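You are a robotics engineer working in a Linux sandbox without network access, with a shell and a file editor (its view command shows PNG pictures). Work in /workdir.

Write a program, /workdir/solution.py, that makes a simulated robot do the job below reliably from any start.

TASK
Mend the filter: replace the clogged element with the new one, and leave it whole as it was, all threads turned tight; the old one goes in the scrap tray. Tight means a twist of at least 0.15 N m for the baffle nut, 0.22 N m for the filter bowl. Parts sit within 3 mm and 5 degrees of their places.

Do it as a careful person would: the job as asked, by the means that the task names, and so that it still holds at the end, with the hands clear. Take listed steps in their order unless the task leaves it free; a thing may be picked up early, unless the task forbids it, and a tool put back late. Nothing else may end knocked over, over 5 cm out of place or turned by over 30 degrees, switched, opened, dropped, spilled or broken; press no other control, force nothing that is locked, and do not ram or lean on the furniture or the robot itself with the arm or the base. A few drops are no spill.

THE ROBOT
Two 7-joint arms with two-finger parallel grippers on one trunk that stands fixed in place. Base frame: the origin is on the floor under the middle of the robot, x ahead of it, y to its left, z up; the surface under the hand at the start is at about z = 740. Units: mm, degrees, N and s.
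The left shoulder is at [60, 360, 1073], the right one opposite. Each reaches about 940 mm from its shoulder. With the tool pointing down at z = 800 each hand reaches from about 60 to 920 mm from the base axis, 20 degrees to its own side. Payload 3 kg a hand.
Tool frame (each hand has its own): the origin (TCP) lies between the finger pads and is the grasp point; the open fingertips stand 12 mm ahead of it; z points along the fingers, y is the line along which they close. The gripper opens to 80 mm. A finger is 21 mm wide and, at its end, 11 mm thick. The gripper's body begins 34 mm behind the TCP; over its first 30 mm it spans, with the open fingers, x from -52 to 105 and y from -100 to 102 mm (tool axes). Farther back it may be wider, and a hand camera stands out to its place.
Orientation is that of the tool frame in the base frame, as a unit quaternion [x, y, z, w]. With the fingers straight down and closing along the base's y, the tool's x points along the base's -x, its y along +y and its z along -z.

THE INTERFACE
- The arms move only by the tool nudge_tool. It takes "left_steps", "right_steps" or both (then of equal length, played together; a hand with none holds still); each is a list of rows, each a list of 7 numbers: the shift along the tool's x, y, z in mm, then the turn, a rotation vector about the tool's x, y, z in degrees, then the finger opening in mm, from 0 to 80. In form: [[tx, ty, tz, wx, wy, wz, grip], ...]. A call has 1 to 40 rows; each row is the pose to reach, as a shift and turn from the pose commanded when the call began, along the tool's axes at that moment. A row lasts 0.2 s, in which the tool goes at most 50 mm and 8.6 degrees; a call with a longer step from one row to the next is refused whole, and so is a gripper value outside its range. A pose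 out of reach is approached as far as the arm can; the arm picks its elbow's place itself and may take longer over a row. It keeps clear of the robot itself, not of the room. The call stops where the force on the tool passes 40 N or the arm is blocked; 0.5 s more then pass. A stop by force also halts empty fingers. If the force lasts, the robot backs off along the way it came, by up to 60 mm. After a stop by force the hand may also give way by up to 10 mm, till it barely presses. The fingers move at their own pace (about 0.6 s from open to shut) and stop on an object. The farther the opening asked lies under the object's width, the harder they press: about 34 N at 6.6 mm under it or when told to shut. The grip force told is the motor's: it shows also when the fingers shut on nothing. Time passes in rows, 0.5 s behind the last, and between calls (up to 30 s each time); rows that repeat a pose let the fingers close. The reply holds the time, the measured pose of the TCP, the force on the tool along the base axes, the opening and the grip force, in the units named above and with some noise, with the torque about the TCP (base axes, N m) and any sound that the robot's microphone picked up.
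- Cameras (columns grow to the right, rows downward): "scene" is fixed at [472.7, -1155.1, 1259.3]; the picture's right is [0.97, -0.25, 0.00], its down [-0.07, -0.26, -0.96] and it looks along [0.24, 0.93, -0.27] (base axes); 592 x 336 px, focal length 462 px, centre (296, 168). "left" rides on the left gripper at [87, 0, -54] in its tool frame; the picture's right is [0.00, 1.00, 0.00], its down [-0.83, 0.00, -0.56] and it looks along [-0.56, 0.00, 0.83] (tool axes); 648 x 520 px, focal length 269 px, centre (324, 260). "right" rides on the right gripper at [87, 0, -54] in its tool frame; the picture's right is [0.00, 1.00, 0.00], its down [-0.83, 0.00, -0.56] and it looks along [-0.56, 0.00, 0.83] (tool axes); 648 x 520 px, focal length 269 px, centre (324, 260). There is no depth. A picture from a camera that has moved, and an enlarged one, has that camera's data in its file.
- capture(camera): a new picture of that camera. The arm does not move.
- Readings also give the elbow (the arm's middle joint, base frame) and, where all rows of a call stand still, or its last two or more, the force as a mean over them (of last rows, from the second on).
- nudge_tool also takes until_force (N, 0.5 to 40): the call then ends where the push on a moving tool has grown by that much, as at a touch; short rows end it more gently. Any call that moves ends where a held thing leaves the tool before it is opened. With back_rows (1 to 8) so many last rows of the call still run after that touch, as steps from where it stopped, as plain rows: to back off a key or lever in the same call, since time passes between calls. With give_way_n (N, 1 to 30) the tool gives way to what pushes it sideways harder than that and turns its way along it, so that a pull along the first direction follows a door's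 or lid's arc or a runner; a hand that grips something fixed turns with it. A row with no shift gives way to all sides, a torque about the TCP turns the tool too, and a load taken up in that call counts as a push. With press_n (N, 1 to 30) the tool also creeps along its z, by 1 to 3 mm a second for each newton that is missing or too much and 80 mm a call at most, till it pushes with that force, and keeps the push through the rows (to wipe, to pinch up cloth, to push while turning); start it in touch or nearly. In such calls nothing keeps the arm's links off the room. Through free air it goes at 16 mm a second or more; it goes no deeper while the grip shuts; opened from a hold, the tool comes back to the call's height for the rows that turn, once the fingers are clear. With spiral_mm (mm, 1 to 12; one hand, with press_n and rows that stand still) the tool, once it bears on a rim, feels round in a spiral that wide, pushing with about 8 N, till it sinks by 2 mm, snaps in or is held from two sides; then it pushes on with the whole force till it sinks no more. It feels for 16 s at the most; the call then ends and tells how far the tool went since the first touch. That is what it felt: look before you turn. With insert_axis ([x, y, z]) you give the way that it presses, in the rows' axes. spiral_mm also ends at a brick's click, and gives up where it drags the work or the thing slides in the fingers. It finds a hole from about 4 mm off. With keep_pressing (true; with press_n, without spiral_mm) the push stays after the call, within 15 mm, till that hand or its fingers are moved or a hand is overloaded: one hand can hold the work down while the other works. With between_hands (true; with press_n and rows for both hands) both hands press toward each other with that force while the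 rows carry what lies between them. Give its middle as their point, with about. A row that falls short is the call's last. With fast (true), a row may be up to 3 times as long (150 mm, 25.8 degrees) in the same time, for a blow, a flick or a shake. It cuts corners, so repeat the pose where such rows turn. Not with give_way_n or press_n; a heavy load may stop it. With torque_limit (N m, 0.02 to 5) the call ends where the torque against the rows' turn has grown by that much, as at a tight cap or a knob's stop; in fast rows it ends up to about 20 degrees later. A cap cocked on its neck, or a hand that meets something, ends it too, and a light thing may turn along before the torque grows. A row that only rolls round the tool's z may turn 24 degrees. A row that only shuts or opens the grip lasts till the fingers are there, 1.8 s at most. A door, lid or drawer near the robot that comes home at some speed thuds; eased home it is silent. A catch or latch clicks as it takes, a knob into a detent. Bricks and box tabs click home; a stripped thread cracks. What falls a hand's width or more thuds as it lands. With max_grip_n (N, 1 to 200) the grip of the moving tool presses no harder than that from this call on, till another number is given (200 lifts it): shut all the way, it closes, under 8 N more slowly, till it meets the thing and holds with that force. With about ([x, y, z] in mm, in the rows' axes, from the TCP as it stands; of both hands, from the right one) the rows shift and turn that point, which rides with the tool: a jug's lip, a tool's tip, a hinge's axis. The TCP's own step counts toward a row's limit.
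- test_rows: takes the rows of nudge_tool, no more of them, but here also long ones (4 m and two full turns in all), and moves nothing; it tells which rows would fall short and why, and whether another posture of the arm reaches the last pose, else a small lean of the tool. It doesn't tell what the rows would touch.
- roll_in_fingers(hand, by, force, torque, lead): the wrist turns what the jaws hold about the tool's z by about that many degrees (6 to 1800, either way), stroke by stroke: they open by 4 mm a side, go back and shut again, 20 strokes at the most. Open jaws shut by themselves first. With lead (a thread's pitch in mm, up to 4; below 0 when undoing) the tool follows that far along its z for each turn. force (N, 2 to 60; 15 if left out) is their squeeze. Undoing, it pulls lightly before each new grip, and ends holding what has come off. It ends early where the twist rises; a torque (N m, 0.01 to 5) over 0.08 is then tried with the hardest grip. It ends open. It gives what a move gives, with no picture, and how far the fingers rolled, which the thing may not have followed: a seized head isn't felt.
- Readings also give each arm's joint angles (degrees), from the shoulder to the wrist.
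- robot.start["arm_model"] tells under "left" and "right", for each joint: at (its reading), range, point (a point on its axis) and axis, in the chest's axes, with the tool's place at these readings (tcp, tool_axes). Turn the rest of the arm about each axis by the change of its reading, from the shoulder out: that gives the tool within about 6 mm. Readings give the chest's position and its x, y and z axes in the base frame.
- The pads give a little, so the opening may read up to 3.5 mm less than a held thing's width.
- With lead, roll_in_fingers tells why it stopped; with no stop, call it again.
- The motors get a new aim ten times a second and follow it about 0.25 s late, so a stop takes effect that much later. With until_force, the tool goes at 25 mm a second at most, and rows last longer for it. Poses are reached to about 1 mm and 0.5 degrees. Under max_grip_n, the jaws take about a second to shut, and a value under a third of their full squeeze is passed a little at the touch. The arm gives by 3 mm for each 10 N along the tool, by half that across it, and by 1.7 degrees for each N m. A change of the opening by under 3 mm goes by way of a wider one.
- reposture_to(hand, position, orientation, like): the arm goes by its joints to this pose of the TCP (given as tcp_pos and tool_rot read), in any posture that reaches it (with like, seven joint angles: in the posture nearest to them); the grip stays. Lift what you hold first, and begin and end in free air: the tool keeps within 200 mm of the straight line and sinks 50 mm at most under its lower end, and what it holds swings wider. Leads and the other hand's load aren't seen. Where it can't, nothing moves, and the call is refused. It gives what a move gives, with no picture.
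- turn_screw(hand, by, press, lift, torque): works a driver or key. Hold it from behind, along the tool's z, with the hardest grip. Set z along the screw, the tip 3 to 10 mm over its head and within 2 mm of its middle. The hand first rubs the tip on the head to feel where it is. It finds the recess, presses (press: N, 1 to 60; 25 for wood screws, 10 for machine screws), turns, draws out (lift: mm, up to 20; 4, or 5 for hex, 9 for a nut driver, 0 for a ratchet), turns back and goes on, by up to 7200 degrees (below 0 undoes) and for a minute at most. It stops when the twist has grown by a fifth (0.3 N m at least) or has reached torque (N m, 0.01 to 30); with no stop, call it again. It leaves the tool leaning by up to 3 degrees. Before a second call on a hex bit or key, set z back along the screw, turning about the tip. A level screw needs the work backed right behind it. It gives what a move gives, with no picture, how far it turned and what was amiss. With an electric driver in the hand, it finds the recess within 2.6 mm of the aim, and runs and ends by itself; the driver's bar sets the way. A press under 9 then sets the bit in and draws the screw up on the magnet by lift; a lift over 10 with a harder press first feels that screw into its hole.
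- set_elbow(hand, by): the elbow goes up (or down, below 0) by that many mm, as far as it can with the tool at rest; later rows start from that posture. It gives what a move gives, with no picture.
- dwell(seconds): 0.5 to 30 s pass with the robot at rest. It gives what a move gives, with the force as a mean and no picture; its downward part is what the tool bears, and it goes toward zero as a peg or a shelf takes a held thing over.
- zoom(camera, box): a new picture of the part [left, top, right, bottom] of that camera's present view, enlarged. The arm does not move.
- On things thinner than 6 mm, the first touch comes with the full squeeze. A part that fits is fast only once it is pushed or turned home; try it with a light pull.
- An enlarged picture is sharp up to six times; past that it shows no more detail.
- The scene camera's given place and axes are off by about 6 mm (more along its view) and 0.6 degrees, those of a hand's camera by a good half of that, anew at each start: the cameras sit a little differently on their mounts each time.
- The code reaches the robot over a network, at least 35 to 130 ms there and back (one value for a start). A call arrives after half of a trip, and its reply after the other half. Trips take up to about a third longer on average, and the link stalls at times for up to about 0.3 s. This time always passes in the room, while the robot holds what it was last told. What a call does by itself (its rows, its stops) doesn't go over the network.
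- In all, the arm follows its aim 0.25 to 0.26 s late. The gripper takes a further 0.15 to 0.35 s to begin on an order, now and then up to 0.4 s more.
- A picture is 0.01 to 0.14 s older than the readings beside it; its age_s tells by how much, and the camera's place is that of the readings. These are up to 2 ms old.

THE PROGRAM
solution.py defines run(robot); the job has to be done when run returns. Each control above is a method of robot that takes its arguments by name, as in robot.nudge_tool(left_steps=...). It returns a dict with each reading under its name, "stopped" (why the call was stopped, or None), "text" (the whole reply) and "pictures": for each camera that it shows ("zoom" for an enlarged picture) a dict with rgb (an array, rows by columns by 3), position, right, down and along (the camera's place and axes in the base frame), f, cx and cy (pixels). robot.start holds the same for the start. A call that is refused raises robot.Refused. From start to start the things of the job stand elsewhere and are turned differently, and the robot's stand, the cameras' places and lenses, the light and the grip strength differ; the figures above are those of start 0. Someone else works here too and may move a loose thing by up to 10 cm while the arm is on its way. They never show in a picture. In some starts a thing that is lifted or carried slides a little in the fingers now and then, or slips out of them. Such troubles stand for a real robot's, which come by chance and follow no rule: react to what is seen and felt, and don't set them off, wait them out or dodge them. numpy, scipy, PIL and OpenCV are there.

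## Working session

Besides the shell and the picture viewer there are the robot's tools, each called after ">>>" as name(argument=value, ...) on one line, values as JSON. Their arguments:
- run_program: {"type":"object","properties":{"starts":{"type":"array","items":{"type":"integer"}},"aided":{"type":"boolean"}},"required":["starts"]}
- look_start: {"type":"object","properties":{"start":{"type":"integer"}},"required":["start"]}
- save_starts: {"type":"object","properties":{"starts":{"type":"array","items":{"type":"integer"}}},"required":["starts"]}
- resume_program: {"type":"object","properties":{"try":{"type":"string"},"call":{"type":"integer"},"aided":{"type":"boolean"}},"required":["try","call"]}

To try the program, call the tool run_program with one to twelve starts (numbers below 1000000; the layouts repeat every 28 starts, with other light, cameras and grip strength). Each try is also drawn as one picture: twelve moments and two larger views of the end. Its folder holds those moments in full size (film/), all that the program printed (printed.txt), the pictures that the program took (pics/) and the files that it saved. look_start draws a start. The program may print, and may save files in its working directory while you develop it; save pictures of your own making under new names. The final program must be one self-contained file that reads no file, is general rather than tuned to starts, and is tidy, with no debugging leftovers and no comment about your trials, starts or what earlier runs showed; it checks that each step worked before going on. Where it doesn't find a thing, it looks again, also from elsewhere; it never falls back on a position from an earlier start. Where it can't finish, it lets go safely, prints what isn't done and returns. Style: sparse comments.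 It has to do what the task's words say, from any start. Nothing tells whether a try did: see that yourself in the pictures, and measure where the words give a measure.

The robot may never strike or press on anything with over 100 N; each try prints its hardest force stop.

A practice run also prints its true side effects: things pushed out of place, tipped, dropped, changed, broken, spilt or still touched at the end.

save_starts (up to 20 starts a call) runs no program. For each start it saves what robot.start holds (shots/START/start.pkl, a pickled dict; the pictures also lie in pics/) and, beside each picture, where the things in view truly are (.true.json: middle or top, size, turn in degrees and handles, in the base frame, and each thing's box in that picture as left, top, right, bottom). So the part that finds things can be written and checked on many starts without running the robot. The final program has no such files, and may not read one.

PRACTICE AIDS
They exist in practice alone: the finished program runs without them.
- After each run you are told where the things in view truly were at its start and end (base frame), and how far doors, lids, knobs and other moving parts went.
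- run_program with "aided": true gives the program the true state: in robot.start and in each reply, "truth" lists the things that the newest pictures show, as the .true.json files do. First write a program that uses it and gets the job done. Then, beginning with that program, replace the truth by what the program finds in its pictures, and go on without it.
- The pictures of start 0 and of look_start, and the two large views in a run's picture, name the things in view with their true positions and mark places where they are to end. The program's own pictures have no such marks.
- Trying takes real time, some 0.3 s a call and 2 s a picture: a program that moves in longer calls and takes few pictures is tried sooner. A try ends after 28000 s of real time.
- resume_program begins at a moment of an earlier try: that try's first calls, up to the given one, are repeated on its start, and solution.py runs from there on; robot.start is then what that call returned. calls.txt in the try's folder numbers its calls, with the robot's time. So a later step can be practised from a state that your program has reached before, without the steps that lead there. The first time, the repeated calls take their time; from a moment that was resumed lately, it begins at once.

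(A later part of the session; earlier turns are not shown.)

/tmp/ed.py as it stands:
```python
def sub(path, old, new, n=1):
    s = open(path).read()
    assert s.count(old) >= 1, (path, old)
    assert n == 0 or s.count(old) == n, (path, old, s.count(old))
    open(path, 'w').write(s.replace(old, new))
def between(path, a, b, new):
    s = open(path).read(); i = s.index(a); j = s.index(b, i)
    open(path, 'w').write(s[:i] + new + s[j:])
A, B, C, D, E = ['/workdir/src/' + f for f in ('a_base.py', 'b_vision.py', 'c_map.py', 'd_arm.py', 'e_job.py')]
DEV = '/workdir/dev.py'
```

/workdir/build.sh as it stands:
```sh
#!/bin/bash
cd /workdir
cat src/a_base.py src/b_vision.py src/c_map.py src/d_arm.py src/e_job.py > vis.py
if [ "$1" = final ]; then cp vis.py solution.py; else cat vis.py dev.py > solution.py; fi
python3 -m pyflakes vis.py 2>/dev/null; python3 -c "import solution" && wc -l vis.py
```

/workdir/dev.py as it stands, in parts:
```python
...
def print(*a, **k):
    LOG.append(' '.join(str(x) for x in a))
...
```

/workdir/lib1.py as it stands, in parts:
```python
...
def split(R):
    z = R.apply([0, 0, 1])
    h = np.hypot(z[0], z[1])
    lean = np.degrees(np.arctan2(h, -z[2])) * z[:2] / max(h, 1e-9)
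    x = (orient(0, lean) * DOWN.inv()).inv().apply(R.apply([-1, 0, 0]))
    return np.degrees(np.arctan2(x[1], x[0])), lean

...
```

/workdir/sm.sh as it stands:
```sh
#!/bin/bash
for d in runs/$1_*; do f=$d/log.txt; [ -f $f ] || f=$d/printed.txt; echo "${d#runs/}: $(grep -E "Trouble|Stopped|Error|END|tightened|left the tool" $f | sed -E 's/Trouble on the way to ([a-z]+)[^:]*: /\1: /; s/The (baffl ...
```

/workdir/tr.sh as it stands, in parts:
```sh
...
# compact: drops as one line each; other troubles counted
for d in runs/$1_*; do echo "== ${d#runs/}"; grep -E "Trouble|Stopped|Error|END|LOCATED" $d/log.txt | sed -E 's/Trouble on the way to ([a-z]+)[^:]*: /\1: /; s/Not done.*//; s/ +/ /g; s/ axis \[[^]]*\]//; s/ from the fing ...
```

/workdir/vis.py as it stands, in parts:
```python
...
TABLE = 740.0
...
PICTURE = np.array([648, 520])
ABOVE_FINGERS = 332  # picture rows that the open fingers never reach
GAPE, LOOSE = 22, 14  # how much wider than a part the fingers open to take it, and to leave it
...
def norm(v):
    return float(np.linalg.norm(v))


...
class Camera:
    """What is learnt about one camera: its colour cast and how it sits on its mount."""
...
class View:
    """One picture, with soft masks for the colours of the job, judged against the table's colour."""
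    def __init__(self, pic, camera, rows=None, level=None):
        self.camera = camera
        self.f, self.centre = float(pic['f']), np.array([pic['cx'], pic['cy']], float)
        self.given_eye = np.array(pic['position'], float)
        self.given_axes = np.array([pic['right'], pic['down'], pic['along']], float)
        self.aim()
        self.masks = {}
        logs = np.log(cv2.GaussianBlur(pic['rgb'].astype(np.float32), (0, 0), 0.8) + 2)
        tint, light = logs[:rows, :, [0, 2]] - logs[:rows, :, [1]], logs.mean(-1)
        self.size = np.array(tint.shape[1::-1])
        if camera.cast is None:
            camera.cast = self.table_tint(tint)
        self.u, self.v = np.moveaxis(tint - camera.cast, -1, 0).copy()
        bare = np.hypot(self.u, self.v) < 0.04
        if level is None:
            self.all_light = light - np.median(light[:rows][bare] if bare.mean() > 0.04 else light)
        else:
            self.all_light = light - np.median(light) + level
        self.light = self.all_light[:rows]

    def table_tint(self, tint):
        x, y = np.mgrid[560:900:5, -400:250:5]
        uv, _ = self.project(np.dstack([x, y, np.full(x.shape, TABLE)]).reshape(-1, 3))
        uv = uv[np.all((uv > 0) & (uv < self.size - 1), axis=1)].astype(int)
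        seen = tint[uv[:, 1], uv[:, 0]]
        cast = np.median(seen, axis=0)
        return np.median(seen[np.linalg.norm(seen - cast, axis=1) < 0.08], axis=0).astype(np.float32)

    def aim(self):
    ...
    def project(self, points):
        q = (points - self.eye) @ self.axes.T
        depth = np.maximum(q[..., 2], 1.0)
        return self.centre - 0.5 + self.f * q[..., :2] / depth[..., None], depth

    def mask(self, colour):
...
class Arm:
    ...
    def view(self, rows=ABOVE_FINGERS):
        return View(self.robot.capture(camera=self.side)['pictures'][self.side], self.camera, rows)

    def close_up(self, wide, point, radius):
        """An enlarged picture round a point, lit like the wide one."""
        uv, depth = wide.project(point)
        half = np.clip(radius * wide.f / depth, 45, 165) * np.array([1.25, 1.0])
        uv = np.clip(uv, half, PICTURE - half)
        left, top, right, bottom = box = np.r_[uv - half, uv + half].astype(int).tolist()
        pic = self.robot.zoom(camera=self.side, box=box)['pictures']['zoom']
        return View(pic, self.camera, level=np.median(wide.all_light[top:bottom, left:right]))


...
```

View /tmp/r2.png

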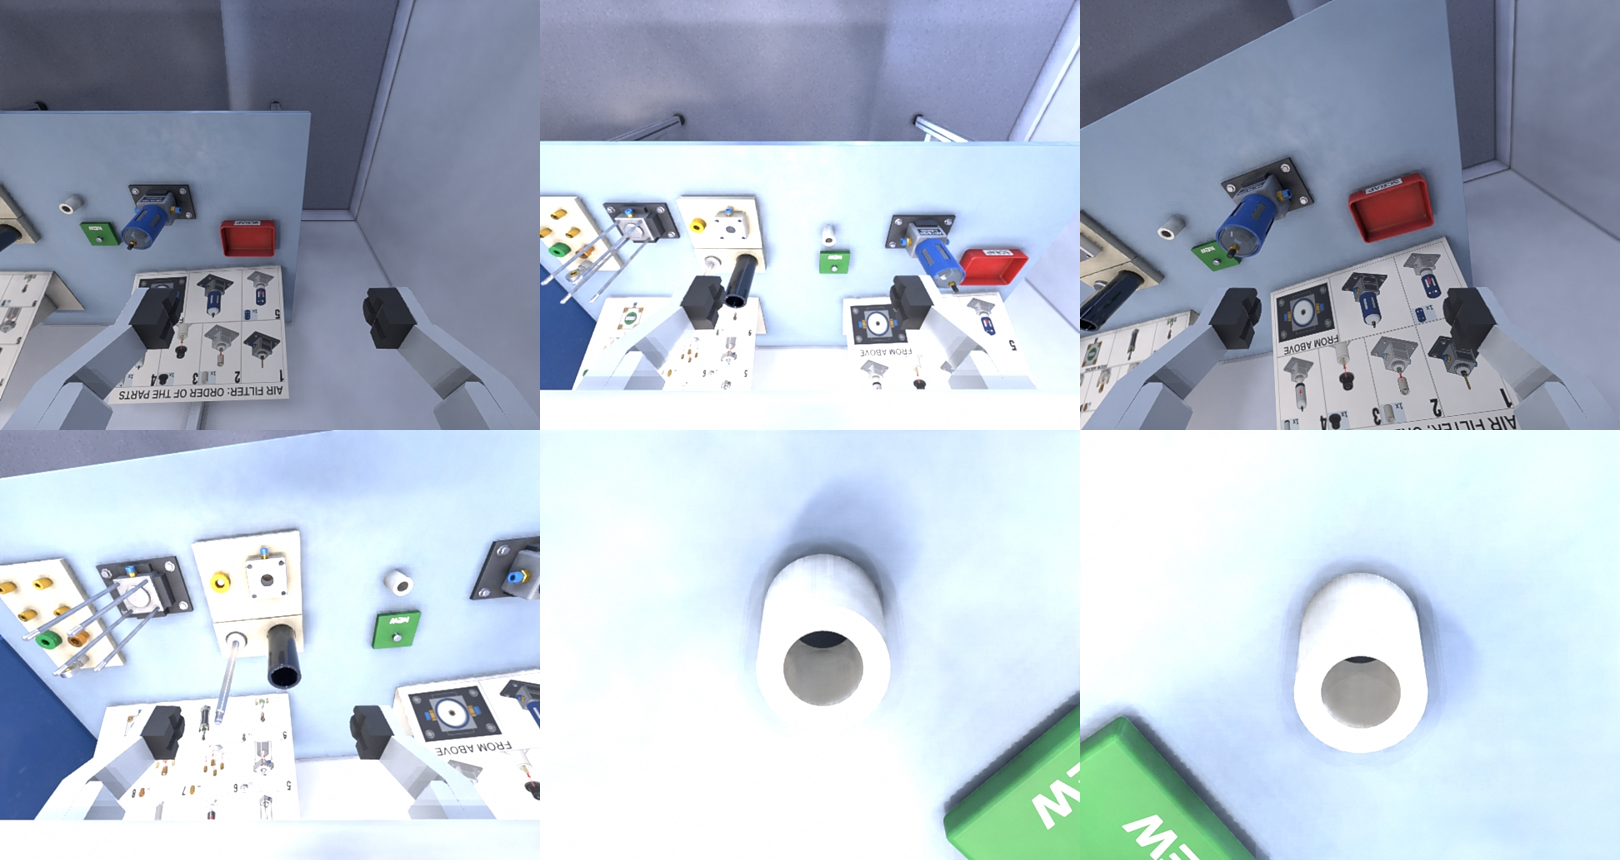

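```bash
cd /workdir && cat > /tmp/r3.py <<'E'
import sys, json, glob; sys.path.insert(0,'/workdir')
import numpy as np, cv2
from vis import *
from PIL import Image
def load(f):
    j=json.load(open(f[:-4]+'.json')); j['rgb']=np.array(Image.open(f).convert('RGB')); return j
seen=set(); out=[]
for d in sorted(glob.glob('runs/0[23]*_start*'))[::-1]+sorted(glob.glob('shots/*')):
    k=d.split('start')[-1].split('/')[-1]
    if k in seen: continue
    seen.add(k)
    for side in ('left','right'):
        fs=glob.glob(f'{d}/pics/000_{side}.png')
        if not fs: continue
        pic=load(fs[0]); v=View(pic,Camera(),ABOVE_FINGERS)
        m=v.mask('table')>0.9
        x, y = np.mgrid[560:900:5, -400:250:5]
        uv,_=v.project(np.dstack([x, y, np.full(x.shape, TABLE)]).reshape(-1, 3)); uv=uv[np.all((uv>0)&(uv<v.size-1),axis=1)].astype(int)
        c=pic['rgb'][uv[:,1],uv[:,0]][m[uv[:,1],uv[:,0]]]
        out.append((np.median(c,0).max(),k,side,np.median(c,0),(c.max(1)>=253).mean().round(2),v.camera.cast.round(2), pic['rgb'].mean().round()))
out.sort(key=lambda o:-o[0])
print(len(out))
for o in out[:16]+out[-3:]: print(*o[1:])
print(np.percentile([o[0] for o in out],[0,5,25,50,75,95,100]))
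d='runs/037_start3004/pics/'
fs=sorted(glob.glob(d+'*.png'))
for a,b in zip(fs,fs[1:]):
    if 'zoom' in b:
        A,B=load(a),load(b); s=B['f']/A['f']; l=A['cx']-B['cx']/s; t=A['cy']-B['cy']/s; h,w=B['rgb'].shape[:2]
        crop=A['rgb'][int(t):int(t+h/s),int(l):int(l+w/s)]
        print(a[-13:], 'wide mean',A['rgb'].mean().round(), 'crop',np.median(crop.reshape(-1,3),0),'zoom',np.median(B['rgb'].reshape(-1,3),0), B['rgb'].mean().round(), round(s,1))
E
python3 /tmp/r3.py
```

```text
108
3004 right [216. 242. 255.] 0.98 [-0.1   0.05] 203.0
3009 right [155. 172. 212.] 0.0 [-0.09  0.19] 161.0
2011 right [134. 159. 208.] 0.0 [-0.16  0.26] 151.0
3011 left [146. 164. 195.] 0.0 [-0.11  0.17] 163.0
3011 right [143. 161. 195.] 0.0 [-0.11  0.18] 149.0
2009 left [158. 170. 194.] 0.0 [-0.07  0.13] 166.0
13 left [135. 159. 193.] 0.0 [-0.16  0.19] 147.0
2011 left [136. 153. 191.] 0.0 [-0.11  0.23] 164.0
3012 right [147. 163. 188.] 0.0 [-0.09  0.14] 146.0
2010 right [134. 153. 188.] 0.0 [-0.12  0.21] 149.0
4 right [122. 150. 188.] 0.0 [-0.19  0.21] 144.0
3005 right [138. 153. 187.] 0.0 [-0.09  0.2 ] 138.0
5 left [121. 146. 187.] 0.0 [-0.19  0.25] 163.0
4 left [123. 149. 186.] 0.0 [-0.19  0.22] 144.0
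9 right [136. 153. 181.] 0.0 [-0.1   0.16] 138.0
16 left [129. 150. 180.] 0.0 [-0.15  0.19] 156.0
2002 left [ 77.  92. 116.] 0.0 [-0.18  0.24] 99.0
15 right [ 76.  90. 115.] 0.0 [-0.15  0.23] 83.0
3008 right [ 64.  81. 105.] 0.0 [-0.23  0.26] 87.0
[105.   121.   140.   153.5  168.25 193.65 255.  ]
/021_left.png wide mean 134.0 crop [105. 112. 140.] zoom [124. 133. 162.] 125.0 2.9
/024_left.png wide mean 127.0 crop [131. 145. 169.] zoom [147. 161. 187.] 141.0 2.9
/028_left.png wide mean 119.0 crop [110. 125. 152.] zoom [129. 146. 175.] 135.0 2.9
037_right.png wide mean 193.0 crop [180. 199. 236.] zoom [217. 238. 254.] 202.0 2.8
041_right.png wide mean 203.0 crop [167. 188. 233.] zoom [191. 217. 254.] 197.0 2.8
045_right.png wide mean 172.0 crop [150. 168. 207.] zoom [188. 212. 253.] 196.0 2.8
050_right.png wide mean 191.0 crop [188. 206. 239.] zoom [235. 253. 255.] 235.0 4.9
054_right.png wide mean 204.0 crop [178. 200. 239.] zoom [221. 246. 255.] 232.0 4.6
057_right.png wide mean 198.0 crop [191. 211. 249.] zoom [226. 247. 255.] 238.0 4.6
062_right.png wide mean 202.0 crop [197. 218. 250.] zoom [228. 249. 254.] 203.0 5.0
066_right.png wide mean 206.0 crop [200. 220. 247.] zoom [233. 253. 255.] 224.0 4.9
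069_right.png wide mean 207.0 crop [199. 217. 246.] zoom [243. 254. 254.] 219.0 4.9
076_right.png wide mean 196.0 crop [180. 186. 188.] zoom [241. 253. 252.] 215.0 5.7
079_right.png wide mean 212.0 crop [175. 176. 176.] zoom [211. 216. 215.] 169.0 5.7
083_right.png wide mean 194.0 crop [175. 188. 198.] zoom [205. 221. 237.] 193.0 5.8
/105_left.png wide mean 140.0 crop [108. 121. 146.] zoom [140. 158. 187.] 167.0 5.2
/109_left.png wide mean 131.0 crop [107. 118. 140.] zoom [123. 135. 159.] 144.0 4.7
/112_left.png wide mean 132.0 crop [118. 131. 155.] zoom [130. 145. 170.] 153.0 4.8
/130_left.png wide mean 141.0 crop [106. 119. 142.] zoom [129. 145. 172.] 155.0 5.5
/134_left.png wide mean 134.0 crop [109. 119. 142.] zoom [120. 131. 155.] 140.0 5.0
/137_left.png wide mean 125.0 crop [112. 124. 147.] zoom [125. 139. 163.] 149.0 5.0
154_right.png wide mean 199.0 crop [126.5 134.  173. ] zoom [154. 163. 211.] 172.0 5.0
157_right.png wide mean 198.0 crop [125. 133. 163.] zoom [158. 168. 208.] 178.0 5.1
160_right.png wide mean 178.0 crop [142. 154. 178.] zoom [174. 190. 224.] 175.0 5.1
```

>>> save_starts(starts=[4001,4002,4003,4004,4005,4006,4007,4008,4009,4010,4011,4012,4013,4014,4015,4016,4017,4018,4019,4020])

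```text
shots/4001: start.pkl, pics/000_scene.true.json, pics/000_right.true.json, pics/000_left.true.json
shots/4002: start.pkl, pics/000_scene.true.json, pics/000_right.true.json, pics/000_left.true.json
shots/4003: start.pkl, pics/000_scene.true.json, pics/000_right.true.json, pics/000_left.true.json
shots/4004: start.pkl, pics/000_scene.true.json, pics/000_right.true.json, pics/000_left.true.json
shots/4005: start.pkl, pics/000_scene.true.json, pics/000_right.true.json, pics/000_left.true.json
shots/4006: start.pkl, pics/000_scene.true.json, pics/000_right.true.json, pics/000_left.true.json
shots/4007: start.pkl, pics/000_scene.true.json, pics/000_right.true.json, pics/000_left.true.json
shots/4008: start.pkl, pics/000_scene.true.json, pics/000_right.true.json, pics/000_left.true.json
shots/4009: start.pkl, pics/000_scene.true.json, pics/000_right.true.json, pics/000_left.true.json
shots/4010: start.pkl, pics/000_scene.true.json, pics/000_right.true.json, pics/000_left.true.json
shots/4011: start.pkl, pics/000_scene.true.json, pics/000_right.true.json, pics/000_left.true.json
shots/4012: start.pkl, pics/000_scene.true.json, pics/000_right.true.json, pics/000_left.true.json
shots/4013: start.pkl, pics/000_scene.true.json, pics/000_right.true.json, pics/000_left.true.json
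shots/4014: start.pkl, pics/000_scene.true.json, pics/000_right.true.json, pics/000_left.true.json
shots/4015: start.pkl, pics/000_scene.true.json, pics/000_right.true.json, pics/000_left.true.json
shots/4016: start.pkl, pics/000_scene.true.json, pics/000_right.true.json, pics/000_left.true.json
shots/4017: start.pkl, pics/000_scene.true.json, pics/000_right.true.json, pics/000_left.true.json
shots/4018: start.pkl, pics/000_scene.true.json, pics/000_right.true.json, pics/000_left.true.json
shots/4019: start.pkl, pics/000_scene.true.json, pics/000_right.true.json, pics/000_left.true.json
shots/4020: start.pkl, pics/000_scene.true.json, pics/000_right.true.json, pics/000_left.true.json
```

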